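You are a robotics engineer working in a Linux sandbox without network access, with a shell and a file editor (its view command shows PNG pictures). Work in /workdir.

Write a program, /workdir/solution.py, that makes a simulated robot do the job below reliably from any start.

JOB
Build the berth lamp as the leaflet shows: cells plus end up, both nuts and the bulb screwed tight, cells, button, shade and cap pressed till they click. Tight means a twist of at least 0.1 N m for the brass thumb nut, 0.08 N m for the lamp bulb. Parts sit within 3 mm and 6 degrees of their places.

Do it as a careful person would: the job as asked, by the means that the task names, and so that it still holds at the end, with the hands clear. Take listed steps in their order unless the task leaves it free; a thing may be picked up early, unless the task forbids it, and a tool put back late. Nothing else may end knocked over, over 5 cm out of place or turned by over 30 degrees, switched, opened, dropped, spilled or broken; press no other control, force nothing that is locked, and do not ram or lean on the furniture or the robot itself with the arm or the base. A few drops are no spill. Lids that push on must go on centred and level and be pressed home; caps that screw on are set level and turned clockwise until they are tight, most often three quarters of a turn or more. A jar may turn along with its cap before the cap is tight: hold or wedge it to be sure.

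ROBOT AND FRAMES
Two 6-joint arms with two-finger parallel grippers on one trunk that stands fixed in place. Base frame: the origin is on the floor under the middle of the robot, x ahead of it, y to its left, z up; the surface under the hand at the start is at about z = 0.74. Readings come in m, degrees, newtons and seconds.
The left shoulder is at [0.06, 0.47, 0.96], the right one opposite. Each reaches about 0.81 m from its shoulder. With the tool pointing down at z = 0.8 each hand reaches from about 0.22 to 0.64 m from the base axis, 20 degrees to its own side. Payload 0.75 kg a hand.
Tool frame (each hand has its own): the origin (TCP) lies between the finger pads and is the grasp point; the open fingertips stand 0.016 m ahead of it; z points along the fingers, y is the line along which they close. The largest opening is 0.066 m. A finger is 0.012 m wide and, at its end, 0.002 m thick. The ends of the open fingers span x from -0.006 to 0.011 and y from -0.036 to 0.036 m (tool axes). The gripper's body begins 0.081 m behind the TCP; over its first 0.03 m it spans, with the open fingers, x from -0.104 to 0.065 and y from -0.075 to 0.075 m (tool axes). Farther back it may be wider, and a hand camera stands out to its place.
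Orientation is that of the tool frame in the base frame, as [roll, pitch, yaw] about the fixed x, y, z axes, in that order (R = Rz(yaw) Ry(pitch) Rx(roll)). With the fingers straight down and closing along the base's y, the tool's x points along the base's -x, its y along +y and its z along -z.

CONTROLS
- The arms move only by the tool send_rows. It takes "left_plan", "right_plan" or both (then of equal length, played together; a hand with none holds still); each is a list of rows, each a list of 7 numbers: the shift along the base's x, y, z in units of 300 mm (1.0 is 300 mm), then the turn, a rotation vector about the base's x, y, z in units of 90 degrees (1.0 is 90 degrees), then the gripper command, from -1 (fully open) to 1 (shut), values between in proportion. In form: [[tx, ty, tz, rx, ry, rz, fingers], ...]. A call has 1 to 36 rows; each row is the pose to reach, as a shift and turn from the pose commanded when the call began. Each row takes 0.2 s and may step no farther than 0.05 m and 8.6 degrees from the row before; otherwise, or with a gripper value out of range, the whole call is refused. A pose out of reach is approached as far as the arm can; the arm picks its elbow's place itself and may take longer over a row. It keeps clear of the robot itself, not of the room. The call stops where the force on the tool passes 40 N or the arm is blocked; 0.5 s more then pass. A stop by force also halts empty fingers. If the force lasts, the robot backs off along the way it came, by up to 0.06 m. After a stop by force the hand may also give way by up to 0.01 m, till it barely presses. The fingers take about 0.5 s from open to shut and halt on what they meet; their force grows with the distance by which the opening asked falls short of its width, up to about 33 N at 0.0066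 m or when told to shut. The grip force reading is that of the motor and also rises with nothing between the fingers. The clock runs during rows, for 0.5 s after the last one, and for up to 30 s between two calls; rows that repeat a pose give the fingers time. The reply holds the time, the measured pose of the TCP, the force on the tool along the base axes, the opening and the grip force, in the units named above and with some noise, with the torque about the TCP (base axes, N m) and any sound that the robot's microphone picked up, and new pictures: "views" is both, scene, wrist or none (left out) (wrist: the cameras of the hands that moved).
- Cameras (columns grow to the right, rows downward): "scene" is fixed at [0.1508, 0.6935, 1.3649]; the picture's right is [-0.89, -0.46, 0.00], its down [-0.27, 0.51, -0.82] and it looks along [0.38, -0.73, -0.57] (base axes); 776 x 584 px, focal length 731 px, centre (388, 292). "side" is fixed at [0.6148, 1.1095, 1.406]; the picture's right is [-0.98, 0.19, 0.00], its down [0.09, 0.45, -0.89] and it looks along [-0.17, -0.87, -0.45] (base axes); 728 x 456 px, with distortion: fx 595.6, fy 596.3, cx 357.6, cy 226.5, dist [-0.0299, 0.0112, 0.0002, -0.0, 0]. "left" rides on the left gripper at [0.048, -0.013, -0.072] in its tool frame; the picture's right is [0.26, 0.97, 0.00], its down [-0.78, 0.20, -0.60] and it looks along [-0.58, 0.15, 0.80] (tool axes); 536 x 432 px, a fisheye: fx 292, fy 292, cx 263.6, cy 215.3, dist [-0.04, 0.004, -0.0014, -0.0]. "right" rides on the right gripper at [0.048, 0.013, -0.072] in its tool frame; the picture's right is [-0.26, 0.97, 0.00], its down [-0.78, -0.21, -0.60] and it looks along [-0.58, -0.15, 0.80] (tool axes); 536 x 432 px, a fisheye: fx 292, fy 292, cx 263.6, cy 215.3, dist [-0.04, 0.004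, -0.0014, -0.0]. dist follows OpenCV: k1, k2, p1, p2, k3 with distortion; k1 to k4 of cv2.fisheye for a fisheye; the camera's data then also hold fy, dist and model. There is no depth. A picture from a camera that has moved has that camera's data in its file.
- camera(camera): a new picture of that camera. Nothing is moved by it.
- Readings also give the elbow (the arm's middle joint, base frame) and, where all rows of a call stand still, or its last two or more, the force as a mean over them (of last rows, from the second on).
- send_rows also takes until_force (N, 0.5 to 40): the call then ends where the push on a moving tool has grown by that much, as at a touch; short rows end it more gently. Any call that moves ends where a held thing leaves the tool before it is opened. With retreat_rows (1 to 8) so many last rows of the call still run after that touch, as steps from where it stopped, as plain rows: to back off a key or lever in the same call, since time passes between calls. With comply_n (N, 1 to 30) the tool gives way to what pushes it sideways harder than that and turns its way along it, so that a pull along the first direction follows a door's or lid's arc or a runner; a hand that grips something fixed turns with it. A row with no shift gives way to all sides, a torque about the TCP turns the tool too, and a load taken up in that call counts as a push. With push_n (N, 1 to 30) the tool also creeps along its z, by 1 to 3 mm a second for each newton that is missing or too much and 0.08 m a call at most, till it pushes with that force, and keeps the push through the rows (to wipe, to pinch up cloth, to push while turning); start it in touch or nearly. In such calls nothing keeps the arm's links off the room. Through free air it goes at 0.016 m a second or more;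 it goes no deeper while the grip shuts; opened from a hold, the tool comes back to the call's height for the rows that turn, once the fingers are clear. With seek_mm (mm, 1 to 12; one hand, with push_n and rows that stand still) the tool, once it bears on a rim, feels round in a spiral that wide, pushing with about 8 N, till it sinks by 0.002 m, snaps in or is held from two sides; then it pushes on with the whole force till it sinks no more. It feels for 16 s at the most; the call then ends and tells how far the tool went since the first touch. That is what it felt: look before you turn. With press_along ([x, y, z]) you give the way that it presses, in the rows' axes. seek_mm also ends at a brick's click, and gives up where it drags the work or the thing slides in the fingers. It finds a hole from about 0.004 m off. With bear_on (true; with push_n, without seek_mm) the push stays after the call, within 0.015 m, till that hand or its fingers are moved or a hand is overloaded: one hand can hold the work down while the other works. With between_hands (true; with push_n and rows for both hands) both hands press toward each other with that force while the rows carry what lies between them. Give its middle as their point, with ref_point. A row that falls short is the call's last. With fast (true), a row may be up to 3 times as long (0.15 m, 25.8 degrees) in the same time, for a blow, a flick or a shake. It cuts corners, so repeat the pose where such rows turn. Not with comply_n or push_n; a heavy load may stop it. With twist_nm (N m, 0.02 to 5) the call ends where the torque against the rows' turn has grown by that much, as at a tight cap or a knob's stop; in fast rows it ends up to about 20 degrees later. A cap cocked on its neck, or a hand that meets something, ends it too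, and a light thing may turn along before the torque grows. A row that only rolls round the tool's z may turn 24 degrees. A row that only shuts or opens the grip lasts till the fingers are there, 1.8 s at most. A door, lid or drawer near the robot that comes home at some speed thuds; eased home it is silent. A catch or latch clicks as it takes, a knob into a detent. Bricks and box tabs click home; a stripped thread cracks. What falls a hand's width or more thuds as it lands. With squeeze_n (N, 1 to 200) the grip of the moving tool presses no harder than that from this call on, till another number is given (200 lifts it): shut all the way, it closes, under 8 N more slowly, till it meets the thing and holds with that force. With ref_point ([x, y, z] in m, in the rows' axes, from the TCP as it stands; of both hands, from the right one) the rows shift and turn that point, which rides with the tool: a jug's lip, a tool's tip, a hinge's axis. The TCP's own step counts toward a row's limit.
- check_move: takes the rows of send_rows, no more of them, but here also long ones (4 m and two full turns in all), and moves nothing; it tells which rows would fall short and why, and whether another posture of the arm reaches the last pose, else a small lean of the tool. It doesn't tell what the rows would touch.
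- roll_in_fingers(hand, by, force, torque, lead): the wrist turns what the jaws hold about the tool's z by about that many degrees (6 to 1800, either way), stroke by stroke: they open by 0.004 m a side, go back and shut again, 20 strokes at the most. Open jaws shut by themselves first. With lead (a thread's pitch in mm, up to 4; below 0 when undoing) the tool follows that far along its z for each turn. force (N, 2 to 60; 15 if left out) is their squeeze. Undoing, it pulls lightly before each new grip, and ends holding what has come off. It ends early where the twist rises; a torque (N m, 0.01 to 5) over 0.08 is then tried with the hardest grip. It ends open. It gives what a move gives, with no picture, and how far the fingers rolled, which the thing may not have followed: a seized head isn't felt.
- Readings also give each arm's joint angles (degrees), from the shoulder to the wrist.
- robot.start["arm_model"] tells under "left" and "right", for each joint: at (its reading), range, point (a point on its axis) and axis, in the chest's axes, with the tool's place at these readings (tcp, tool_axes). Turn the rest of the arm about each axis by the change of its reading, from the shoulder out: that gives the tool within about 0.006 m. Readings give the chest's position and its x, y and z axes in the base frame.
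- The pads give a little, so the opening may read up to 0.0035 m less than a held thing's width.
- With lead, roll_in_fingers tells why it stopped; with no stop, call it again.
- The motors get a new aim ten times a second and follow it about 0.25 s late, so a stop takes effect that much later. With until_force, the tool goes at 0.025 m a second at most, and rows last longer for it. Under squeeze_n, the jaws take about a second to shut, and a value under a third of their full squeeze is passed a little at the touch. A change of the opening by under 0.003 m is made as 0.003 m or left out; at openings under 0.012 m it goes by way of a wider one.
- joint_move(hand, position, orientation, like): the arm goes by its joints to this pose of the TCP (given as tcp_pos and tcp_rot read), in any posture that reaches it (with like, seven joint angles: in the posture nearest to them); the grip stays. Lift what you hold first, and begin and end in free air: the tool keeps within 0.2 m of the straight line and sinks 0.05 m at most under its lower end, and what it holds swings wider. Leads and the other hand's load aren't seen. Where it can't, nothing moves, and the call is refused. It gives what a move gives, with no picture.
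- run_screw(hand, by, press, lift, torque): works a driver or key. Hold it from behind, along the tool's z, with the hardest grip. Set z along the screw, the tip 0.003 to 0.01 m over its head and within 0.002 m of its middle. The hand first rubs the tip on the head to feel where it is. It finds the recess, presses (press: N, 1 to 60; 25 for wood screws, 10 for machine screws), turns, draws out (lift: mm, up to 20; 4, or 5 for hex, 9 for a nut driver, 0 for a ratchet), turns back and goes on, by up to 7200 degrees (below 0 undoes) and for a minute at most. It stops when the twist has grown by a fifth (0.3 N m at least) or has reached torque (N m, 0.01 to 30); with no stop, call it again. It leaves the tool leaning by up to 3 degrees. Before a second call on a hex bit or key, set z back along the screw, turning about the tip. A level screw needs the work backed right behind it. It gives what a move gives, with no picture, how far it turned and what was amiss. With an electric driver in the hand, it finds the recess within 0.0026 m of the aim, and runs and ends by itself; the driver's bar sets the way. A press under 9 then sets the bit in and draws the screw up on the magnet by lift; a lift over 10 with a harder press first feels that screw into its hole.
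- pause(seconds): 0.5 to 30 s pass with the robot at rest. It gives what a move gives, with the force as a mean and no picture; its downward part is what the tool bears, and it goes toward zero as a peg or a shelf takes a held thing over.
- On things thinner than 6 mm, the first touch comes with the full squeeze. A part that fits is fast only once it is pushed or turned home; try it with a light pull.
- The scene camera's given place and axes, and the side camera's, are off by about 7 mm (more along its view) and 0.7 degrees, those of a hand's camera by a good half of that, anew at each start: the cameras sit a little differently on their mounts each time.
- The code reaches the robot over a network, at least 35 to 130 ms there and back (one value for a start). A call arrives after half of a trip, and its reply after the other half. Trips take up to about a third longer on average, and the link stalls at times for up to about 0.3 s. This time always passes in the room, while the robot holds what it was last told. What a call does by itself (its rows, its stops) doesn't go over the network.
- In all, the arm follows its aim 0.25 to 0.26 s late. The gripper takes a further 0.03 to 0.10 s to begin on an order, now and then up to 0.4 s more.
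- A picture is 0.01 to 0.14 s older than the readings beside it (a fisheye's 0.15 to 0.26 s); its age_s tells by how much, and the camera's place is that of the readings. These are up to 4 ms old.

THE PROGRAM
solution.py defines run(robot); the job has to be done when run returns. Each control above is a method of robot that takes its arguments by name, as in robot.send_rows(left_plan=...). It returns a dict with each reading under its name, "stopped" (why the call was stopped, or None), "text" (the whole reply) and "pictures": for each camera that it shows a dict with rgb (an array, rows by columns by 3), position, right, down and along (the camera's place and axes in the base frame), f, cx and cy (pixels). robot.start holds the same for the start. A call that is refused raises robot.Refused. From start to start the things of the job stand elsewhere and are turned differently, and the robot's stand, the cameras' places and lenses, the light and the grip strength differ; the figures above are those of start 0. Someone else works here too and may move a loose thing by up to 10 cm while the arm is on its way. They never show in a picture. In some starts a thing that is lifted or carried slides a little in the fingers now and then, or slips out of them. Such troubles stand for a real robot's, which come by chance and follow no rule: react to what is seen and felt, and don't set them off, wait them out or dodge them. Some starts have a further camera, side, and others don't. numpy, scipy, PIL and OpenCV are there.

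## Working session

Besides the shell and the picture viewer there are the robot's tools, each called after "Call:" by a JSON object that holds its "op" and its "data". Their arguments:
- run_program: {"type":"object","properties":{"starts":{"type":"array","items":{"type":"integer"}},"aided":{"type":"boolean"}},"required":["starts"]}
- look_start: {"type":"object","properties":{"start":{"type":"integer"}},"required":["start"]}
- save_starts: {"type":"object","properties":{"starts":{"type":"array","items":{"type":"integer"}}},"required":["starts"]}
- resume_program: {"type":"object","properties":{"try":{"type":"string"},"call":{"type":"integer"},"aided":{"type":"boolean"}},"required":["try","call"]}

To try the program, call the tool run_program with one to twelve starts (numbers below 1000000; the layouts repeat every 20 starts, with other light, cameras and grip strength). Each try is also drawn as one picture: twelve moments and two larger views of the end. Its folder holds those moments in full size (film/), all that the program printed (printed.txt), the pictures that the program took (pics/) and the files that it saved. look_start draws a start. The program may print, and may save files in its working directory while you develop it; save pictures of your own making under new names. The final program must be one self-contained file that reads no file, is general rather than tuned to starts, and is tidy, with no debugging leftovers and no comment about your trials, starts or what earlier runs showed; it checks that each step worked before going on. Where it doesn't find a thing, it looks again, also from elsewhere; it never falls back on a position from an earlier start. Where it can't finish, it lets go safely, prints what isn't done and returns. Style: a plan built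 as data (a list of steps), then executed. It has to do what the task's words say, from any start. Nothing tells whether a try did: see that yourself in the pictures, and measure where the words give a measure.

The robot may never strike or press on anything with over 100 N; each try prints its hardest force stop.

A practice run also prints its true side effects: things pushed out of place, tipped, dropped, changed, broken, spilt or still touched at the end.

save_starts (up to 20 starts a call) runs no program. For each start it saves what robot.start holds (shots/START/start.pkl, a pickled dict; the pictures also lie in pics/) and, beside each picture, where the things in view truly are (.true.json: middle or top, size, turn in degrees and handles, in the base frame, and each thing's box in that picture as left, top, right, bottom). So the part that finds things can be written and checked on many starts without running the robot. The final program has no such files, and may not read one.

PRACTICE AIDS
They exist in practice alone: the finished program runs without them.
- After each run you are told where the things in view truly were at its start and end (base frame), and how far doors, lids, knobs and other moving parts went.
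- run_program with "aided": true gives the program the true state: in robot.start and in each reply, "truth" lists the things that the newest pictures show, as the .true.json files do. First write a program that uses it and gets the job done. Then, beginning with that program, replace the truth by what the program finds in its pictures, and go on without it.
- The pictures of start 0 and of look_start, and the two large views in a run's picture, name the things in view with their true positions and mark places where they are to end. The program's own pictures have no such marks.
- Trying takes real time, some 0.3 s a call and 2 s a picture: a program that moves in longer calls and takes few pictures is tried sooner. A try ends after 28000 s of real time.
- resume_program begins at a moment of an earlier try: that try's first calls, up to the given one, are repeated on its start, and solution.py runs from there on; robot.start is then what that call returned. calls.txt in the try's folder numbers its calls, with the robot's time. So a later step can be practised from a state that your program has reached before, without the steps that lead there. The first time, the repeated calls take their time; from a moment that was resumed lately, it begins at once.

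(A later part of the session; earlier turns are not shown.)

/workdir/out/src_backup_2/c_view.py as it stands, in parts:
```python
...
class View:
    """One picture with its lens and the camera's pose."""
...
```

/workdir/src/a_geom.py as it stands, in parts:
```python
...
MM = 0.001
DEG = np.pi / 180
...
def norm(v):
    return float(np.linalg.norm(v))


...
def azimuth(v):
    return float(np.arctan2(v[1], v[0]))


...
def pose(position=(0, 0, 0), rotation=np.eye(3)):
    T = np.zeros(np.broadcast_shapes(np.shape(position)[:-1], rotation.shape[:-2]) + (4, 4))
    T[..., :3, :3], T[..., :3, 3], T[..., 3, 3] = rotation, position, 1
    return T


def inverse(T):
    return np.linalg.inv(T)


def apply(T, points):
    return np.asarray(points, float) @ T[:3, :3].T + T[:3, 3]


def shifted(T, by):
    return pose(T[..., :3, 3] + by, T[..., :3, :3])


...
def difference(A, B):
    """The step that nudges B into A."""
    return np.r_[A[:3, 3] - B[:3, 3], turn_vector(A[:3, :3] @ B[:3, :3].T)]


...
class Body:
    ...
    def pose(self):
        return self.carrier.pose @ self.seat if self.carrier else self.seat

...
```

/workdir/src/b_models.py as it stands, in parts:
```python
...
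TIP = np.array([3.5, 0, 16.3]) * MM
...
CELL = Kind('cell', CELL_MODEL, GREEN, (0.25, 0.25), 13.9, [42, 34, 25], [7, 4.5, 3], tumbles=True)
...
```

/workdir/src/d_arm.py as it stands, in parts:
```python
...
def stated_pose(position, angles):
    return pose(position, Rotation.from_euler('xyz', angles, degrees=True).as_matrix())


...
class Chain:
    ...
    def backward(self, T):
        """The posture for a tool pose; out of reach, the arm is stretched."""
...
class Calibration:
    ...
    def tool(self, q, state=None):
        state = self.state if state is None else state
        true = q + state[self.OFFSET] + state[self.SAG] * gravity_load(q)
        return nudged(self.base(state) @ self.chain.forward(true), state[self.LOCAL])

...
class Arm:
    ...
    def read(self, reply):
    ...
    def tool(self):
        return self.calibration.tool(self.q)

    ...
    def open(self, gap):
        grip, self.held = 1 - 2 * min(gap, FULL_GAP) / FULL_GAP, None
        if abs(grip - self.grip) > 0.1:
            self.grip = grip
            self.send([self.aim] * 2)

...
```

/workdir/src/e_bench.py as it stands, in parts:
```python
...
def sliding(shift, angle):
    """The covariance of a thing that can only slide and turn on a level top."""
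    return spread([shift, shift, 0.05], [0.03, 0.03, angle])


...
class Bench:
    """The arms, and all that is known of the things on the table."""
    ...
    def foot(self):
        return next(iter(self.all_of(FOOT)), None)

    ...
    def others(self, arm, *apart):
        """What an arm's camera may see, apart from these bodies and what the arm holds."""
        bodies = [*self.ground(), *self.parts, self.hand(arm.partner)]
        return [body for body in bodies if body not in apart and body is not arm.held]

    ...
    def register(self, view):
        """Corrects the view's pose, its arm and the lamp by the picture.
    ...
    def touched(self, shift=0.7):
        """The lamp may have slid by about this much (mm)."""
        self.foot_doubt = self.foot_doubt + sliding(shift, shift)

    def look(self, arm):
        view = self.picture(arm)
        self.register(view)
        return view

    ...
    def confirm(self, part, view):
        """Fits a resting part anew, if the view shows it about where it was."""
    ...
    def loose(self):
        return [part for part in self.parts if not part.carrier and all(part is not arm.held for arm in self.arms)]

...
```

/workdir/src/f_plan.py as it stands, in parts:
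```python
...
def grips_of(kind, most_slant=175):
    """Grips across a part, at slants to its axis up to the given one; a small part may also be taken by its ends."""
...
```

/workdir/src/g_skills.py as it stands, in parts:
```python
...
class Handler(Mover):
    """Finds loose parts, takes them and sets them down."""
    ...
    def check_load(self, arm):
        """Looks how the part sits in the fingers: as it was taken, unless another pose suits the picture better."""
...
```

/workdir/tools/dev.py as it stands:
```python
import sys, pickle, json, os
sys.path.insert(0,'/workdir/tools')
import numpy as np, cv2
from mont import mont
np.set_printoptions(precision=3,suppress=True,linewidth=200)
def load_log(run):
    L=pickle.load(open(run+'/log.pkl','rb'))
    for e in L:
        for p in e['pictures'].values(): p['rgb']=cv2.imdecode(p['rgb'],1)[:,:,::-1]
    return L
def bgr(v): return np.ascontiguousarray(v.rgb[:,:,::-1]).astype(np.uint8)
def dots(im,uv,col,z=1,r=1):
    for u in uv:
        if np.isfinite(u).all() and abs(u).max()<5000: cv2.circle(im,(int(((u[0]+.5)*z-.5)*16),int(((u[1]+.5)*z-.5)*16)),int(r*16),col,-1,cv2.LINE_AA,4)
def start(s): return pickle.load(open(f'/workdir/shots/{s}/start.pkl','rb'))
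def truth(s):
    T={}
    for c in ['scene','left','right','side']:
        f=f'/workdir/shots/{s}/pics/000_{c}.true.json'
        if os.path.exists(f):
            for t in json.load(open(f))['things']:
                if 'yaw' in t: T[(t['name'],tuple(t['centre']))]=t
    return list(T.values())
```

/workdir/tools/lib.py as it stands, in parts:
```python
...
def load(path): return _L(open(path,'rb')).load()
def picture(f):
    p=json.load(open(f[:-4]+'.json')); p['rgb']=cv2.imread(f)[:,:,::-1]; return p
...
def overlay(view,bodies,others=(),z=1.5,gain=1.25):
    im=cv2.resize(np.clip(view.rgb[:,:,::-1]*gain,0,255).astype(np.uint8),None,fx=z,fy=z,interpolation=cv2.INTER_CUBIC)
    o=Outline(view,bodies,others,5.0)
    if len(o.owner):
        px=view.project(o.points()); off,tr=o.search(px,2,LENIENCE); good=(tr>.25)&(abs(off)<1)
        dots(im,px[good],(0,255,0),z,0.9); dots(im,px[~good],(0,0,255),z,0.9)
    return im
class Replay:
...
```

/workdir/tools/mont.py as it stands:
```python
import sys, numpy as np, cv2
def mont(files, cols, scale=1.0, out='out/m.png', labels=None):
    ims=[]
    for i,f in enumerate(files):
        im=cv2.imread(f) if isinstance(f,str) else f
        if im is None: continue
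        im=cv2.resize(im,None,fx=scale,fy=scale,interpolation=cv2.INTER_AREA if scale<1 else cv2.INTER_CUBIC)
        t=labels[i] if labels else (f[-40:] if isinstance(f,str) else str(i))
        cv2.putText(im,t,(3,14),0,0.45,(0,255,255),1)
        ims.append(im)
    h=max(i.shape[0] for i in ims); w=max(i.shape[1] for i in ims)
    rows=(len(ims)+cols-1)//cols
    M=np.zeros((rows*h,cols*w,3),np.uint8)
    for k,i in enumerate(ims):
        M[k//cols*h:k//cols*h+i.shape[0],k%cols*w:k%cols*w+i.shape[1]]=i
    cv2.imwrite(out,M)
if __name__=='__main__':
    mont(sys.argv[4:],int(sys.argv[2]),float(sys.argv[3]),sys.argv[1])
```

```bash
cd /workdir; cat tools/lib.py; cat tools/relook.py | head -60; ls runs/034_start107/*.pkl runs/034_start109/*.pkl; sed -n 1,140p src/c_view.py
```

```text
import sys, os, pickle, json, glob
sys.path.insert(0,'/workdir/tools')
import numpy as np, cv2
from mont import mont
from dev import dots, bgr, start, truth
_F=['a_geom','b_models','palette','c_view','d_arm','e_bench']+[os.path.basename(f)[:-3] for f in sorted(glob.glob('/workdir/src/[f-y]_*.py'))]
exec(''.join(open('/workdir/src/%s.py'%f).read() for f in _F))
np.set_printoptions(precision=2,suppress=True,linewidth=200)
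U=np.repeat([MM,DEG],3)
class _L(pickle.Unpickler):
    def persistent_load(s, name): return None if name == 'REC' else globals()[name]
def load(path): return _L(open(path,'rb')).load()
def picture(f):
    p=json.load(open(f[:-4]+'.json')); p['rgb']=cv2.imread(f)[:,:,::-1]; return p
def pics_of(run):
    """call number -> picture file, for camera calls"""
    L=pickle.load(open(run+'/log.pkl','rb'))
    files=sorted((f for f in glob.glob(run+'/pics/*.png') if not os.path.basename(f).startswith('000')),key=lambda f:int(os.path.basename(f).split('_')[0]))
    cams=[e for e in L if e['call']=='camera']
    return {e['n']:f for e,f in zip(cams,files)}
def overlay(view,bodies,others=(),z=1.5,gain=1.25):
    im=cv2.resize(np.clip(view.rgb[:,:,::-1]*gain,0,255).astype(np.uint8),None,fx=z,fy=z,interpolation=cv2.INTER_CUBIC)
    o=Outline(view,bodies,others,5.0)
    if len(o.owner):
        px=view.project(o.points()); off,tr=o.search(px,2,LENIENCE); good=(tr>.25)&(abs(off)<1)
        dots(im,px[good],(0,255,0),z,0.9); dots(im,px[~good],(0,0,255),z,0.9)
    return im
class Replay:
    def __init__(s,run):
        s.L={e['n']:e for e in pickle.load(open(run+'/log.pkl','rb'))}; s.P=pics_of(run); s.n=0
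        s.start=start(int(run.split('start')[-1])%20) if os.path.exists('/workdir/shots/%s/start.pkl'%run.split('start')[-1]) else None
    def camera(s,camera): return {'pictures':{camera:picture(s.P[s.n])}}

def turn_onto(a, b):
    """The least turn that takes direction a to direction b."""
    a, b = unit(a), unit(b)
    axis = np.cross(a, b)
    if norm(axis) < 1e-9 and a @ b < 0:
        axis = 1e-9 * unit(np.cross(a, EX if abs(a[0]) < 0.9 else EY))
    return turn(axis / max(norm(axis), 1e-15) * np.arctan2(norm(axis), a @ b))


def wrap(angle):
    return (angle + np.pi) % (2 * np.pi) - np.pi

_load0=_L.load
def _load(s):
    o=_load0(s)
    if hasattr(o,'arms'): o.arms[0].partner,o.arms[1].partner=o.arms[::-1]
    return o
_L.load=_load
Bench.other=lambda s,a:a.partner
# relook.py run cols zoom box n... : replays look + fit_load with the present code
exec(open('/workdir/tools/lib.py').read())
import io
run=sys.argv[1]; K=load(run+'/looks.pkl'); R=Replay(run); z=float(sys.argv[3]); x,y,w,h=[int(int(a)*z) for a in sys.argv[4].split(',')]; ims=[];lab=[]
for n in map(int,sys.argv[5:]):
    b=_L(io.BytesIO(K[n][0])).load(); b.robot=R; R.n=n; arm=b.arms[K[n][1]=='right']
    v=b.picture(arm); f=b.register(v); s='%d reg %.2f %s/%s'%(n,f.share,f.hits.astype(int),f.edges)
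    bodies=[b.foot]
    if arm.held:
        h0=arm.in_hand; g=b.fit_load(v,1.0,2.0); bodies.append(arm.held); v.riders=v.riders[:1]
        s+=' load %.2f'%g.share; print(s,'in hand',arm.in_hand[:3,3]/MM,arm.in_hand[:3,2]/DEG,'on foot',apply(inverse(b.foot.pose),arm.held.place)/MM,'sd',np.sqrt(np.diag(g.covariance(arm.held)))/U)
    else: print(s)
    ims.append(overlay(v,bodies,[o for o in b.others(arm) if o not in bodies],z)[y:y+h,x:x+w]); lab.append(s)
mont(ims,int(sys.argv[2]),1.0,'out/m.png',lab)
runs/034_start107/fits.pkl
runs/034_start107/log.pkl
runs/034_start107/looks.pkl
runs/034_start107/moves.pkl
runs/034_start107/state_106.pkl
runs/034_start107/state_136.pkl
runs/034_start107/state_171.pkl
runs/034_start107/state_207.pkl
runs/034_start107/state_220.pkl
runs/034_start107/state_236.pkl
runs/034_start107/state_270.pkl
runs/034_start107/state_454.pkl
runs/034_start107/state_488.pkl
runs/034_start107/state_55.pkl
runs/034_start107/state_666.pkl
runs/034_start107/state_68.pkl
runs/034_start107/state_721.pkl
runs/034_start107/state_814.pkl
runs/034_start107/state_827.pkl
runs/034_start107/state_852.pkl
runs/034_start107/state_91.pkl
runs/034_start109/fits.pkl
runs/034_start109/log.pkl
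runs/034_start109/looks.pkl
runs/034_start109/moves.pkl
runs/034_start109/state_105.pkl
runs/034_start109/state_126.pkl
runs/034_start109/state_162.pkl
runs/034_start109/state_202.pkl
runs/034_start109/state_236.pkl
runs/034_start109/state_271.pkl
runs/034_start109/state_284.pkl
runs/034_start109/state_303.pkl
runs/034_start109/state_337.pkl
runs/034_start109/state_532.pkl
runs/034_start109/state_588.pkl
runs/034_start109/state_778.pkl
runs/034_start109/state_813.pkl
runs/034_start109/state_912.pkl
runs/034_start109/state_92.pkl
runs/034_start109/state_925.pkl
runs/034_start109/state_963.pkl


# ---------------------------------------------------------------- pictures

def colour_features(rgb):
    """Red and blue against green, and brightness against the board's grey, all as logarithms."""
    logs = np.log(np.maximum(rgb, 0) + 0.06)
    return np.stack([logs[..., 0] - logs[..., 1], logs[..., 2] - logs[..., 1], logs.max(-1)], -1)


def palette_table():
    """How well each of 64 by 64 by 64 white-balanced colours suits each material, and then its absence (0 to 1)."""
    levels = (np.arange(64, dtype=np.float32) / 44) ** 2
    features = colour_features(np.stack(np.meshgrid(levels, levels, levels, indexing='ij'), -1).reshape(-1, 3))
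    odds = np.zeros((ANY + 1, len(features)), np.float32)
    for colour, middle, scatter in PALETTE:
        away = (((features - np.float32(middle)) / np.float32(scatter)) ** 2).sum(1)
        np.maximum(odds[colour], 1 / (1 + (away / 7) ** 3), out=odds[colour])
    odds[ANY] = 1
    return np.vstack([odds, 1 - odds])


ODDS, ALL_BUT = palette_table(), ANY + 1


class View:
    """One picture with its lens and the camera's pose."""

    def __init__(self, picture, grey=None):
        self.rgb = np.asarray(picture['rgb'], np.float32)
        self.size = np.array(self.rgb.shape[1::-1])
        self.focal = np.array([picture['f'], picture.get('fy', picture['f'])])
        self.middle = np.array([picture['cx'], picture['cy']])
        self.fisheye = picture.get('model') == 'fisheye'
        self.bend = np.asarray(picture.get('dist', [0, 0]), float)[:4 if self.fisheye else 2]
        axes = np.array([picture['right'], picture['down'], picture['along']]).T
        self.pose = pose(picture['position'], Rotation.from_matrix(axes).as_matrix())
        self.riders = []
        self.balance(np.array([1, 1.03, 1]) * (135 if self.fisheye else 112) if grey is None else grey)

    def balance(self, grey):
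        self.grey = np.asarray(grey, np.float32)
        self.image = cv2.GaussianBlur(self.rgb, (0, 0), 0.6) / self.grey
        levels = np.minimum(np.sqrt(self.image) * 44 + 0.5, 63).astype(np.int32)
        self.codes = levels[..., 0] << 12 | levels[..., 1] << 6 | levels[..., 2]

    def grid(self, pitch):
        pixels = np.mgrid[pitch // 2:self.size[0]:pitch, pitch // 2:self.size[1]:pitch].reshape(2, -1).T
        return pixels[self.shows(pixels)]

    def rebalance(self, bodies):
        """Sets the white balance by where the board's top and the table should show."""
        pixels = self.grid(14)
        colours = self.cast(bodies, pixels)[1]
        greys = self.rgb[pixels[:, 1], pixels[:, 0]] / np.where((colours == MAT)[:, None], MAT_TO_GREY, 1) + 1
        away = np.abs(colour_features(greys / self.grey) * [1, 1, 0.25]).max(1)
        usable = np.isin(colours, (GREY, MAT)) & (away < 0.15)
        if usable.sum() > 20:
            greys = greys[usable]
            self.balance(np.median(greys / greys[:, 1:2], 0) * np.median(greys[:, 1]))

    @property
    def eye(self):
        return self.pose[:3, 3]

    def stretch(self, r):
        return 1 + sum(k * r ** (2 * i + 2) for i, k in enumerate(self.bend))

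    def project(self, points):
        local = apply(inverse(self.pose), points)
        off = np.hypot(local[..., 0], local[..., 1]) + 1e-12
        angle = np.minimum(np.arctan2(off, local[..., 2]), 1.4 if self.fisheye else 1.0)
        r = angle if self.fisheye else np.tan(angle)
        return local[..., :2] * (r * self.stretch(r) / off)[..., None] * self.focal + self.middle

    def rays(self, pixels):
        flat = (np.asarray(pixels, float) - self.middle) / self.focal
        r = seen = np.linalg.norm(flat, axis=-1, keepdims=True) + 1e-12
        for _ in range(6):
            r = seen / self.stretch(r)
        angle = r if self.fisheye else np.arctan(r)
        return np.concatenate([flat / seen * np.sin(angle), np.cos(angle)], -1) @ self.pose[:3, :3].T

    def on_level(self, pixels, z):
        """Where the rays of these pixels pass the height z."""
        rays = self.rays(pixels)
        return self.eye + rays * ((z - self.eye[2]) / np.minimum(rays[..., 2:], -1e-3))

    def shows(self, pixels, margin=3):
        inside = ((pixels >= margin) & (pixels <= self.size - 1 - margin)).all(-1)
        if self.fisheye:
            inside &= np.linalg.norm(pixels - self.middle, axis=-1) < 1.05 * self.focal[0] - margin
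        return inside

    def suits(self, pixels, colours):
        """How well the picture suits these materials at these pixels."""
        x, y = (np.clip(np.rint(pixels[..., k]), 0, self.size[k] - 1).astype(int) for k in (0, 1))
        return ODDS[colours, self.codes[y, x]]

    def cast(self, bodies, pixels):
        riders = [Body(rider.solids, self.pose @ rider.pose) for rider in self.riders]
        return cast(list(bodies) + riders, self.eye, self.rays(pixels))


class Outline:
    """The edges of some bodies that a view should show, and the materials on their two sides."""

    SIDE = 1.3

    def __init__(self, view, bodies, others=(), spacing=6.0):
        self.view, self.bodies = view, bodies
        found = []
        for number, body in enumerate(bodies):
            eye = apply(inverse(body.pose), view.eye)
            nearest = max(min(norm(s.centre - eye) for s in body.solids), 0.05)
            p, t, keep, solid = solid_edges(body.solids, eye, max(spacing * nearest / view.focal[0], 1.2 * MM))
            found.append((apply(body.pose, p[keep]), t[keep] @ body.pose[:3, :3].T, np.full(keep.sum(), number),
                          solid[keep]))
        points, tangents, owner, solid = (np.concatenate(column) for column in zip(*found))
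        pixels = view.project(points)
        along = view.project(points + 1e-4 * tangents) - pixels
        keep = view.shows(pixels, 4)
        points, pixels, owner, solid = points[keep], pixels[keep], owner[keep], solid[keep]
        normals = unit(along[keep]) @ np.array([[0, 1], [-1, 0]])
        distance = np.linalg.norm(points - view.eye, axis=1)
        sides = np.concatenate([pixels - self.SIDE * normals, pixels + self.SIDE * normals])
        depth, colour, upward, met, which = (a.reshape(2, -1) for a in view.cast([*bodies, *others], sides))
        behind = depth > distance - 1.5 * MM - 4 * distance / view.focal[0]
        own = (which == solid) & (met == owner)
        seen = own.any(0) & (own | behind).all(0) & behind.any(0) & ~((colour == ANY) & (met >= 0)).any(0)
        colour = np.where(met < 0, ALL_BUT + colour[::-1], colour)
        rise = np.where(colour[0] == colour[1], np.round(upward[1] - upward[0]), 0)
        keep = seen & ((colour[0] != colour[1]) | (rise != 0))
        self.owner, self.normals = owner[keep], normals[keep]
        self.colours, self.rise = colour[:, keep], np.sign(rise[keep])
        self.local = points[keep]
        for number, body in enumerate(bodies):
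            self.local[self.owner == number] = apply(inverse(body.pose), self.local[self.owner == number])

    def keep(self, index):
```

```bash
cd /workdir; sed -n 140,280p src/c_view.py; grep -n "taken far cell" -A70 runs/034_start107/detail.txt | cut -c1-190 | head -120
```

```text
    def keep(self, index):
        self.owner, self.normals, self.rise = self.owner[index], self.normals[index], self.rise[index]
        self.local, self.colours = self.local[index], self.colours[:, index]

    def points(self):
        poses = np.array([body.pose for body in self.bodies])[self.owner]
        return np.einsum('nij,nj->ni', poses[:, :3, :3], self.local) + poses[:, :3, 3]

    def linearise(self, movers):
        """The edge pixels, and how they move (x, y by 6 numbers a mover) as the movers are nudged."""
        points = self.points()
        pixels = self.view.project(points)
        slope = np.stack([self.view.project(points + 1e-5 * axis) - pixels for axis in np.eye(3)], -1) / 1e-5
        rates = np.zeros((len(points), 2, 6 * len(movers)))
        for k, mover in enumerate(movers):
            share = -np.ones(len(points)) if mover is self.view else np.array(
                [body.moves_with(mover) for body in self.bodies], float)[self.owner]
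            lever = (points - mover.pose[:3, 3])[:, None]
            rates[:, :, 6 * k:6 * k + 6] = share[:, None, None] * np.concatenate([slope, np.cross(lever, slope)], -1)
        return pixels, rates

    def agreement(self, pixels, side):
        """How well the materials beside these pixels suit the edges."""
        before = self.view.suits(pixels - side * self.normals, self.colours[0])
        return before * self.view.suits(pixels + side * self.normals, self.colours[1])

    def search(self, pixels, reach, lenience=0.0):
        """Looks across each edge for the step between its materials: its offset and a trust in it.

        A step between other colours gets the share lenience of the trust.
        """
        steps = np.arange(-reach - 2, reach + 2.01, 0.5)
        line = (pixels + steps[:, None, None] * self.normals).astype(np.float32)
        rgb = cv2.remap(self.view.image, line[..., 0], line[..., 1], cv2.INTER_LINEAR, borderMode=cv2.BORDER_REPLICATE)
        change = rgb[5:-3] - rgb[3:-5]
        slope = np.linalg.norm(change, axis=-1)
        contrast = slope / (0.15 + rgb[4:-4].max(-1))
        suits = self.view.suits(line[:-8], self.colours[0]) * self.view.suits(line[8:], self.colours[1])
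        suits = np.maximum(suits, lenience) * (change.sum(-1) * self.rise >= 0)
        peak = (slope >= np.roll(slope, 1, 0)) & (slope >= np.roll(slope, -1, 0))
        peak[[0, -1]] = False
        trust = peak * suits * contrast ** 2 / (contrast ** 2 + 0.06 ** 2)
        best = (trust * np.sqrt(contrast) / (1 + (steps[4:-4, None] / reach) ** 2)).argmax(0)
        best, column = np.clip(best, 1, len(slope) - 2), np.arange(len(pixels))
        a, b, c = (slope[best + k, column] for k in (-1, 0, 1))
        fine = np.clip(0.5 * (a - c) / np.minimum(a - 2 * b + c, -1e-6), -0.5, 0.5)
        return steps[4:-4][best] + 0.5 * fine, trust[best, column]


class Fit:
    """Nudges cameras and bodies till the bodies' edges lie on the pictures' edges.

    free maps each view or body that may move to the covariance of its pose.
    """

    EDGE_NOISE = 1.2

    def __init__(self, views, bodies, free, others=(), spacing=6.0):
        self.views, self.bodies, self.others, self.spacing = views, bodies, others, spacing
        self.movers = list(free)
        self.first = [mover.pose.copy() for mover in self.movers]
        self.prior = np.zeros((6 * len(free),) * 2)
        for k, covariance in enumerate(free.values()):
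            self.prior[6 * k:6 * k + 6, 6 * k:6 * k + 6] = covariance + 1e-12 * np.eye(6)
        self.evidence = np.zeros_like(self.prior)
        self.hits, self.edges = np.zeros(len(bodies)), np.zeros(len(bodies))

    def outlines(self):
        outlines = [Outline(view, self.bodies, self.others, self.spacing) for view in self.views]
        return [outline for outline in outlines if len(outline.owner)]

    def offset(self):
        return np.concatenate([difference(m.pose, T) for m, T in zip(self.movers, self.first)])

    def nudge(self, step):
        for k, mover in enumerate(self.movers):
            mover.pose = nudged(mover.pose, step[6 * k:6 * k + 6])

    def move_to(self, poses):
        for mover, T in zip(self.movers, poses):
            mover.pose = T

    def undo(self):
        self.move_to(self.first)

    def roughly(self, draws=700, rounds=5):
        """Draws poses from the prior, and again around the best ones, by the materials alone."""
        random = np.random.default_rng(1)
        samples = []
        for outline in self.outlines():
            outline.keep(random.permutation(np.flatnonzero(outline.rise == 0))[:250])
            samples.append((outline, *outline.linearise(self.movers)))
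        if not sum(len(pixels) for _, pixels, _ in samples):
            return self
        root = np.linalg.cholesky(self.prior)
        elite = np.zeros((1, len(root)))
        for k in range(rounds):
            width = 1.2 * 0.5 ** k
            trials = elite[random.integers(len(elite), size=draws)] + width * random.normal(size=(draws, len(root)))
            trials = np.vstack([elite, trials])
            score = -0.3 * (trials ** 2).sum(1)
            for outline, pixels, rates in samples:
                moved = pixels + np.einsum('nij,mj->mni', rates @ root, trials, optimize=True)
                score += sum(outline.agreement(moved, side).sum(1) for side in (2, 2 + 8 * width / 1.2))
            elite = trials[np.argsort(-score)[:12]]
        self.nudge(root @ elite[0])
        return self

    def finely(self, reaches=(8, 5, 3, 2), lenience=0.0):
        for k, reach in enumerate(reaches):
            if k % 2 == 0 or k == len(reaches) - 1:
                outlines = self.outlines()
            found = []
            for outline in outlines:
                pixels, rates = outline.linearise(self.movers)
                found.append((np.einsum('ni,nij->nj', outline.normals, rates),
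                              *outline.search(pixels, reach, lenience), outline.owner))
            if not found:
                return self
            rows, offsets, trust, owner = map(np.concatenate, zip(*found))
            step, information = np.zeros(len(self.prior)), np.linalg.inv(self.prior)
            for scale in np.geomspace(reach, max(0.22 * reach, 0.5), 6):
                weight = trust / (1 + ((offsets - rows @ step) / scale) ** 2) ** 2
                self.evidence = (rows.T * weight) @ rows / self.EDGE_NOISE ** 2
                pull = (rows.T * weight) @ offsets / self.EDGE_NOISE ** 2 - information @ self.offset()
                step = np.linalg.solve(self.evidence + information, pull)
            self.nudge(step)
        good = (trust > 0.25) & (np.abs(offsets - rows @ step) < 1.0)
        self.hits = np.bincount(owner, good, len(self.bodies))
        self.edges = np.bincount(owner, minlength=len(self.bodies))
        return self

    @property
    def share(self):
        """The share of the edges that the pictures confirm."""
        return self.hits.sum() / max(self.edges.sum(), 10)

    def covariance(self, mover):
        k = 6 * self.movers.index(mover)
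        return np.linalg.inv(self.evidence + np.linalg.inv(self.prior))[k:k + 6, k:k + 6]
33:[68 132s] CHECKPOINT taken far cell
34-[70 136s]    look left share 0.87 board 214/268 lamp 421/459 corr [ 0.12 -0.3   0.12 -0.01 -0.07  0.02] foot [333.43  12.85 740.05] 0.1
35-[70 136s]    load 0.5 share 0.64 [106.] moved [ 0.22  0.2  -0.09 -0.3   0.37 -0.  ]
36-[70 136s]    load 2 share 0.66 [109.] moved [ 0.37  0.15 -0.11 -0.22  0.58 -0.  ]
37-[70 136s]    watched [25.92  0.09 41.47] tilt 0.6 [(25, 0, 66, 0, -60)]
38-[72 138s]    look left share 0.89 board 196/236 lamp 441/483 corr [-0.03 -0.05  0.07 -0.   -0.01 -0.01] foot [333.46  12.87 740.05] 0.1
39-[72 138s]    load 0.5 share 0.73 [122.] moved [-0.05  0.   -0.01 -0.02 -0.1   0.  ]
40-[72 138s]    load 2 share 0.74 [123.] moved [ 0.06 -0.02 -0.22 -0.01 -0.1   0.01]
41-[72 138s]    watched [26.09 -0.7  29.48] tilt 0.1 [(26, -1, 54, 0, -60)]
42-[75 142s]    aim True tries 3 [-0.16  0.12  0.    0.15  0.04 -0.15]
43-[76 142s]    look left share 0.88 board 183/236 lamp 450/484 corr [ 0.08 -0.01  0.07 -0.01 -0.01  0.  ] foot [333.37  12.88 740.05] 0.0
44-[76 142s]    load 0.5 share 0.73 [122.] moved [ 0.01  0.   -0.02  0.03  0.04 -0.01]
45-[76 142s]    load 2 share 0.75 [124.] moved [ 0.18 -0.03 -0.22  0.03  0.11  0.  ]
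46-[76 142s]    watched [26.66 -0.8  29.42] tilt 0.2 [(26, -1, 54, 0, -60)]
47-[76 142s]    aim True tries 0 [ 0.    0.15  0.    0.16  0.08 -0.09]
48-[79 146s]       comb [ 0.36  1.03 -1.59]
49-[80 148s]       comb [-0.66  1.78 -3.8 ]
50-[84 156s]    sunk far cell [ 1.1  -0.78 14.4 ]
51-[85 156s]    look left share 0.88 board 166/198 lamp 475/528 corr [-0.08  0.03 -0.05  0.    0.01  0.01] foot [333.54  12.97 740.04] 0.1
52-[85 156s]    load 0.5 share 0.61 [83.] moved [ 0.1   0.13  0.02 -0.06  0.07 -0.02]
53-[85 156s]    load 2 share 0.76 [105.] moved [ 2.19 -0.36 -0.07  0.52  2.82 -0.01]
54-[85 156s]    watched [25.41  0.87 14.39] tilt 2.4 [(26, 0, 39, 1, -59)]
55-[86 158s] push 7 left tcp [360.61  11.78 804.26] F [-3.8  5.1  8.1] gap 12.6 {}
56-[87 160s] push 11 left tcp [360.16  12.48 799.6 ] F [ 1.3 -3.  11.4] gap 12.6 {'heard': 'snap'}
57-[91 165s] far cell 8.0 (26, 1, 33, 0, -59)
58-[91 165s] CHECKPOINT done far cell
59-[94 170s]    look left share 0.77 board 280/365 lamp 71/92 corr [-0.03  0.03  0.07 -0.03 -0.02 -0.02] foot [333.52  12.51 740.06] 0.1
60-[94 170s] inspect cell True [462.98 182.4  780.14] tilt 0 moved [-0.04  0.29  0.03]
61-[94 170s] plan cell [462.98 182.4  780.14] tilt 0 left cost 0.0 lean 0
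62-[97 174s]    look left share 0.75 board 187/253 lamp 43/54 corr [-0.15  0.17  0.15  0.03  0.04  0.03] foot [333.56  12.56 740.05] 0.1
63-[97 174s]    confirm True [ 0.25  0.09 -0.03  0.03  0.33 -0.03]
64-[102 182s]    aim True tries 3 [ 0.56  0.11  0.    0.12 -0.19  0.19]
65-[103 184s]    landed [ 0.08 -0.04 -0.68]
66-[104 184s] shut on cell left tcp [464.49 180.73 805.58] F [ 6.4 -3.6  1.1] gap 12.6 {}
67-[106 187s]    look left share 0.78 board 166/223 lamp 122/145 corr [-0.07 -0.02 -0.08  0.01  0.01  0.02] foot [333.44  12.56 740.06] 0.1
68-[106 187s]    load 0.5 share 0.68 [114.] moved [ 0.09 -0.3  -0.1   0.4   0.3   0.01]
69-[106 187s]    load 2 share 0.69 [116.] moved [ 0.53 -0.37 -0.28  0.47  0.76  0.01]
70-[106 187s] CHECKPOINT taken middle cell
71-[108 192s]    look left share 0.85 board 50/65 lamp 314/361 corr [-0.   -0.43 -0.07 -0.02 -0.01  0.  ] foot [333.44  12.77 740.09] 0.1
72-[108 192s]    load 0.5 share 0.73 [115.] moved [-0.11 -0.28  0.03  0.33 -0.18  0.01]
73-[108 192s]    load 2 share 0.76 [120.] moved [ 0.02 -0.38 -0.36  0.41 -0.25  0.02]
74-[108 192s]    watched [ 0.62 -0.65 40.68] tilt 0.3 [(0, 0, 66, 0, -20), (26, 1, 33, 0, -59)]
75-[110 194s]    look left share 0.83 board 46/60 lamp 298/354 corr [ 0.03 -0.01 -0.05  0.02 -0.01  0.02] foot [333.37  12.77 740.11] 0.0
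76-[110 194s]    load 0.5 share 0.59 [95.] moved [ 0.07  0.2   0.07 -0.2   0.01 -0.02]
77-[110 194s]    load 2 share 0.62 [97.] moved [-0.35 -0.21  0.25  0.3  -0.36  0.01]
78-[110 194s]    load 5 share 0.56 [85.] moved [-1.36  0.03  5.36 -0.44 14.95  0.38]
79-[110 194s]    watched [-0.27  0.5  29.76] tilt 0.3 [(0, 1, 55, 0, -20), (26, 1, 33, 0, -59)]
80-[111 196s]    aim True tries 1 [-0.13  0.06  0.    0.1   0.27  0.21]
81-[112 196s]    look left share 0.82 board 42/64 lamp 309/362 corr [ 0.06 -0.02  0.04  0.   -0.02  0.02] foot [333.3   12.8  740.11] -0.0
82-[112 196s]    load 0.5 share 0.71 [115.] moved [-0.2  -0.27 -0.03  0.35 -0.25  0.01]
83-[112 196s]    load 2 share 0.69 [108.] moved [-0.29 -0.37 -0.07  0.48 -0.4   0.01]
84-[112 196s]    watched [ 0.98 -1.44 30.11] tilt 0.7 [(1, -1, 56, 0, -20), (26, 1, 33, 0, -59)]
85-[112 196s]    aim True tries 0 [ 0.21 -0.23  0.   -0.25  0.    0.27]
86-[114 199s]       comb [ 0.47 -0.66 -0.41]
87-[115 201s]       comb [-0.66  0.92 -2.39]
88-[116 203s]       comb [-0.04 -0.19 -3.03]
89-[118 207s]    sunk middle cell [ 0.17 -0.42 19.6 ]
90-[119 207s]    look left share 0.84 board 45/63 lamp 317/369 corr [-0.01 -0.06 -0.03  0.   -0.   -0.  ] foot [333.15  13.28 740.12] 0.1
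91-[119 207s]    load 0.5 share 0.68 [99.] moved [ 0.27  0.73 -0.04 -0.96  0.34 -0.02]
92-[119 207s]    load 2 share 0.70 [104.] moved [ 0.59  0.14 -0.5  -0.23  0.43  0.  ]
93-[119 207s]    watched [ 0.05 -0.22 19.61] tilt 0.8 [(1, 0, 45, 1, -20), (26, 0, 33, 0, -59)]
94-[120 209s] push 7 left tcp [334.09  13.04 804.57] F [-3.6  3.4  4.3] gap 12.4 {}
95-[121 211s] push 11 left tcp [333.85  12.68 801.73] F [ 0.3 -2.2 10.3] gap 12.1 {}
96-[122 212s] push 15 left tcp [333.79  12.71 800.28] F [-0.3 -1.  18.3] gap 12.6 {}
97-[127 218s]    look left share 0.86 board 54/64 lamp 449/524 corr [-0.05  0.    0.01 -0.01 -0.01 -0.01] foot [333.16  13.29 740.12] 0.4
98-[127 218s]    measured middle cell True 9.6 share 0.80 [(0, 0, 37, 2, -17), (26, 0, 33, 0, -59)] [(327, 22, 0, 0)]
99-[130 223s]    aim True tries 0 [ 0.1   0.39  0.    0.37  0.23 -0.06]
100-[131 224s]    landed [ 1.35 -0.99  3.15]
101-[132 226s] push 10 left tcp [338.5   12.14 818.17] F [ 0.  -1.6 15.6] gap 0.0 {}
102-[133 228s] push 15 left tcp [338.57  12.67 816.17] F [ 3.2 -5.5 13.9] gap 0.0 {}
103-[134 229s] push 20 left tcp [339.01  12.57 813.85] F [ 4.4 -6.3 25.9] gap 0.0 {'heard': 'snap'}
```

```bash
cd /workdir; cat > tools/post.py <<'E'
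# helpers to replay the pictures of a final-build run with the calibration of a dev run of the same start
exec(open('/workdir/tools/lib.py').read())
import io, copy
class Post:
    def __init__(s, dev, state, run):
        s.b=load(f'{dev}/state_{state}.pkl'); s.b.robot=s; s.run=run
        R=Replay(dev); s.mounts={}
        for arm in s.b.arms:
            n=next(n for n,f in R.P.items() if f.endswith(arm.side+'.png'))
            e=R.L[n]; T=stated_pose(e[arm.side+'_tcp_pos'],e[arm.side+'_tcp_rot']) if arm.side+'_tcp_pos' in e else None
            if T is None:
                e=R.L[n-1]; T=stated_pose(e[arm.side+'_tcp_pos'],e[arm.side+'_tcp_rot'])
            s.mounts[arm.side]=inverse(T)@View(picture(R.P[n])).pose
    def at(s, n, side, gap=None):
        s.pic=picture(f'{s.run}/pics/{n:03d}_{side}.png'); arm=s.b.arms[side=='right']
        arm.q=arm.chain.backward(View(s.pic).pose@inverse(s.mounts[side]))
        if gap is not None: arm.gap=gap*MM
        if arm.held: arm.held.pose=arm.tool@arm.in_hand
        return arm
    def camera(s,camera): return {'pictures':{camera:s.pic}}
E
cat > tools/p107.py <<'E'
exec(open('/workdir/tools/post.py').read())
P=Post('runs/034_start107',91,'runs/033_start107'); b=P.b
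arm=P.at(97,'left',12.6); b.foot_doubt=sliding(10,8)
b.foot.pose=shifted(b.foot.pose,np.array([0.335-0.341,0.031-0.02,0]))
for k in range(2): f=b.register(b.picture(arm)); print(f.share,b.foot.place,azimuth(b.foot.pose[:3,0])/DEG)
ims=[];lab=[]
arm=P.at(128,'left',66); v=b.look(arm)
cell=min((p for p in b.loose() if p.kind is CELL),key=lambda p:norm(p.middle-[.463,.18,.78])); print(cell.middle)
arm=P.at(132,'left',24); print(b.confirm(cell,b.look(arm)), cell.middle)
grip=grips_of(CELL,0)[0]
arm=P.at(138,'left',12.6)
arm.held=cell; arm.in_hand=arm.as_taken=inverse(grip.pose); 
_fl=Bench.fit_load
def fl(s,v,h,sh,an):
    r=_fl(s,v,h,sh,an); print('     load',sh,'share %.2f'%r[0].share,r[0].hits,r[0].edges,'vs grip',difference(r[1],inverse(grip.pose))/U); return r
Bench.fit_load=fl
for n in map(int,sys.argv[1:]):
    arm=P.at(n,'left',12.6); b.touched(); print(n)
    Handler.check_load(b,arm)
    v=b.picture(arm); b.register(v)
    print('   watched',apply(inverse(b.foot.pose),cell.place)/MM,'tilt %.1f'%(cell.tilt/DEG),'tip z',apply(inverse(b.foot.pose),apply(arm.tool,TIP))/MM)
    v.riders=v.riders[:1]
    ims.append(overlay(v,[b.foot,cell],[o for o in b.others(arm) if o is not b.foot],3,1.8)[210:720,630:990]); lab.append(str(n))
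mont(ims,5,1.0,'out/m.png',lab)
E
export OPENBLAS_NUM_THREADS=1; python tools/p107.py 138 141 143 147 181 183 191 210 248 277 348 350 358 370 387
```

```text
0.8101109741060419 [0.33 0.01 0.74] -0.4148813869641552
0.8091133004926109 [0.33 0.01 0.74] -0.4296839696846659
[0.46 0.18 0.78]
True [0.46 0.18 0.78]
138
     load 0.5 share 0.33 [55.] [165] vs grip [-0.18  0.05 -0.1  -0.26  0.09  0.02]
     load 2 share 0.42 [69.] [166] vs grip [ 3.17  1.   -0.6  -1.53  4.5   0.09]
     load 5 share 0.43 [70.] [164] vs grip [ 1.07  0.53  7.51 -0.75  0.13 -0.01]
   watched [128.59 176.43  38.13] tilt 1.9 tip z [130.64 177.42  73.11]
141
     load 0.5 share 0.41 [63.] [154] vs grip [-0.4  -0.21 -0.13  0.07 -0.03  0.04]
     load 2 share 0.42 [65.] [153] vs grip [-1.31 -0.15  0.09  0.07 -1.07  0.02]
     load 5 share 0.40 [69.] [171] vs grip [ 5.87 -0.02 -5.24  0.38 11.79 -0.28]
   watched [-0.25 -1.32 39.73] tilt 1.0 tip z [-2.56 -0.6  74.61]
143
     load 0.5 share 0.39 [61.] [155] vs grip [-0.28 -0.33 -0.14  0.12  0.22  0.07]
     load 2 share 0.36 [55.] [154] vs grip [-1.12 -0.29 -0.17  0.06 -0.58  0.06]
     load 5 share 0.32 [50.] [155] vs grip [25.61 -1.15  7.32  1.13 46.96  0.86]
   watched [ 2.68 -2.78 37.31] tilt 1.5 tip z [-0.07 -1.78 72.15]
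147
     load 0.5 share 0.44 [71.] [163] vs grip [-0.23  0.66 -0.26 -0.66  0.36 -0.08]
     load 2 share 0.39 [59.] [153] vs grip [-1.47 -0.17 -0.69  0.07 -1.47  0.03]
     load 5 share 0.45 [73.] [162] vs grip [30.12 -1.28  8.99  1.04 54.7   1.68]
   watched [ 1.19 -1.66 31.32] tilt 0.9 tip z [-0.97 -1.51 66.07]
181
     load 0.5 share 0.41 [64.] [155] vs grip [-0.3   0.65 -0.29 -0.81  0.43 -0.06]
     load 2 share 0.43 [67.] [155] vs grip [ 0.47  0.98 -0.46 -1.15  1.58 -0.07]
     load 5 share 0.18 [24.] [136] vs grip [43.83  0.82  5.73 -0.85 66.55 -0.17]
   watched [ 1.23 -1.09 22.49] tilt 1.3 tip z [-0.82 -0.68 57.22]
183
     load 0.5 share 0.44 [67.] [154] vs grip [-0.14  0.45 -0.21 -0.64  0.42 -0.03]
     load 2 share 0.54 [85.] [158] vs grip [-0.23  0.55 -0.67 -0.76  0.46 -0.04]
     load 5 share 0.21 [32.] [150] vs grip [44.52  0.56  5.16 -0.59 65.53  0.46]
   watched [ 0.08 -0.35 23.22] tilt 0.8 tip z [-2.58  0.01 57.52]
191
     load 0.5 share 0.51 [84.] [166] vs grip [-0.25  0.52 -0.73 -0.68  0.52 -0.05]
     load 2 share 0.53 [88.] [166] vs grip [-0.07  0.53 -1.22 -0.72  0.5  -0.04]
     load 5 share 0.26 [47.] [178] vs grip [40.82  0.69  3.16 -0.89 60.33  0.42]
   watched [ 0.28 -0.37 24.21] tilt 1.0 tip z [-2.54  0.06 58.44]
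210
     load 0.5 share 0.45 [71.] [159] vs grip [-0.16  1.34 -0.94 -1.55  1.09 -0.15]
     load 2 share 0.44 [65.] [147] vs grip [ 0.1   0.5  -1.13 -0.73  1.48 -0.02]
     load 5 share 0.37 [54.] [147] vs grip [30.82  0.33  4.1  -0.55 49.67  0.61]
   watched [ 2.17  0.51 22.31] tilt 0.3 tip z [-0.5  -0.07 56.36]
248
     load 0.5 share 0.38 [63.] [164] vs grip [-0.52  0.83 -0.9  -1.14  0.66 -0.06]
     load 2 share 0.47 [77.] [164] vs grip [-0.38  1.22 -1.57 -1.29  0.88 -0.16]
     load 5 share 0.40 [54.] [136] vs grip [33.88  1.24  6.04 -1.39 61.05  0.89]
   watched [ 0.38  0.18 23.72] tilt 1.2 tip z [-2.71  0.32 57.12]
277
     load 0.5 share 0.43 [68.] [159] vs grip [-0.64  1.76 -1.68 -2.09  0.8  -0.18]
     load 2 share 0.45 [72.] [159] vs grip [-0.81  1.77 -1.94 -2.1   0.47 -0.19]
     load 5 share 0.47 [77.] [164] vs grip [ 4.    0.5  -7.91 -0.12 18.26 -0.27]
   watched [ 2.75  1.19 23.22] tilt 2.3 tip z [-1.58  0.35 56.4 ]
348
     load 0.5 share 0.37 [59.] [158] vs grip [-0.64  1.76 -1.75 -2.22  0.96 -0.16]
     load 2 share 0.40 [63.] [156] vs grip [-0.91  1.98 -1.72 -2.55  0.86 -0.16]
     load 5 share 0.40 [57.] [143] vs grip [32.21  1.85  5.61 -1.97 42.33  0.03]
   watched [ 3.04  1.21 23.18] tilt 2.6 tip z [-1.42  0.18 56.34]
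350
     load 0.5 share 0.53 [85.] [160] vs grip [-0.77  1.53 -1.73 -1.9   0.8  -0.15]
     load 2 share 0.51 [82.] [161] vs grip [-0.82  1.78 -1.96 -2.28  0.81 -0.15]
     load 5 share 0.31 [48.] [156] vs grip [-5.07  1.67  1.35 -2.26  4.19  0.  ]
   watched [ 4.62 -1.05 37.68] tilt 2.8 tip z [-0.12 -1.19 70.77]
358
     load 0.5 share 0.38 [62.] [164] vs grip [-0.69  1.03 -1.72 -1.35  0.94 -0.08]
     load 2 share 0.48 [78.] [163] vs grip [ 0.47  2.37 -2.51 -2.84  2.54 -0.22]
     load 5 share 0.52 [88.] [170] vs grip [ 6.45  1.2   1.76 -1.58 15.77  0.21]
   watched [ 4.34 -2.17 36.45] tilt 0.6 tip z [ 1.24 -2.67 68.92]
370
     load 0.5 share 0.63 [99.] [157] vs grip [ 0.5   2.82 -2.57 -3.49  2.72 -0.23]
     load 2 share 0.68 [106.] [157] vs grip [ 1.95  2.72 -2.14 -3.3   4.72 -0.18]
   watched [ 6.28  1.7  23.28] tilt 0.5 tip z [ 3.03  0.91 55.7 ]
387
     load 0.5 share 0.17 [22.] [126] vs grip [ 0.49  2.34 -2.46 -3.12  2.49 -0.15]
     load 2 share 0.28 [33.] [120] vs grip [-3.03  2.79 -2.64 -3.65 -1.37 -0.34]
     load 5 share 0.32 [37.] [117] vs grip [ 6.97  2.73  1.56 -3.66 22.75  0.75]
   watched [13.12  1.4  14.67] tilt 3.9 tip z [ 7.95  0.45 46.84]
```

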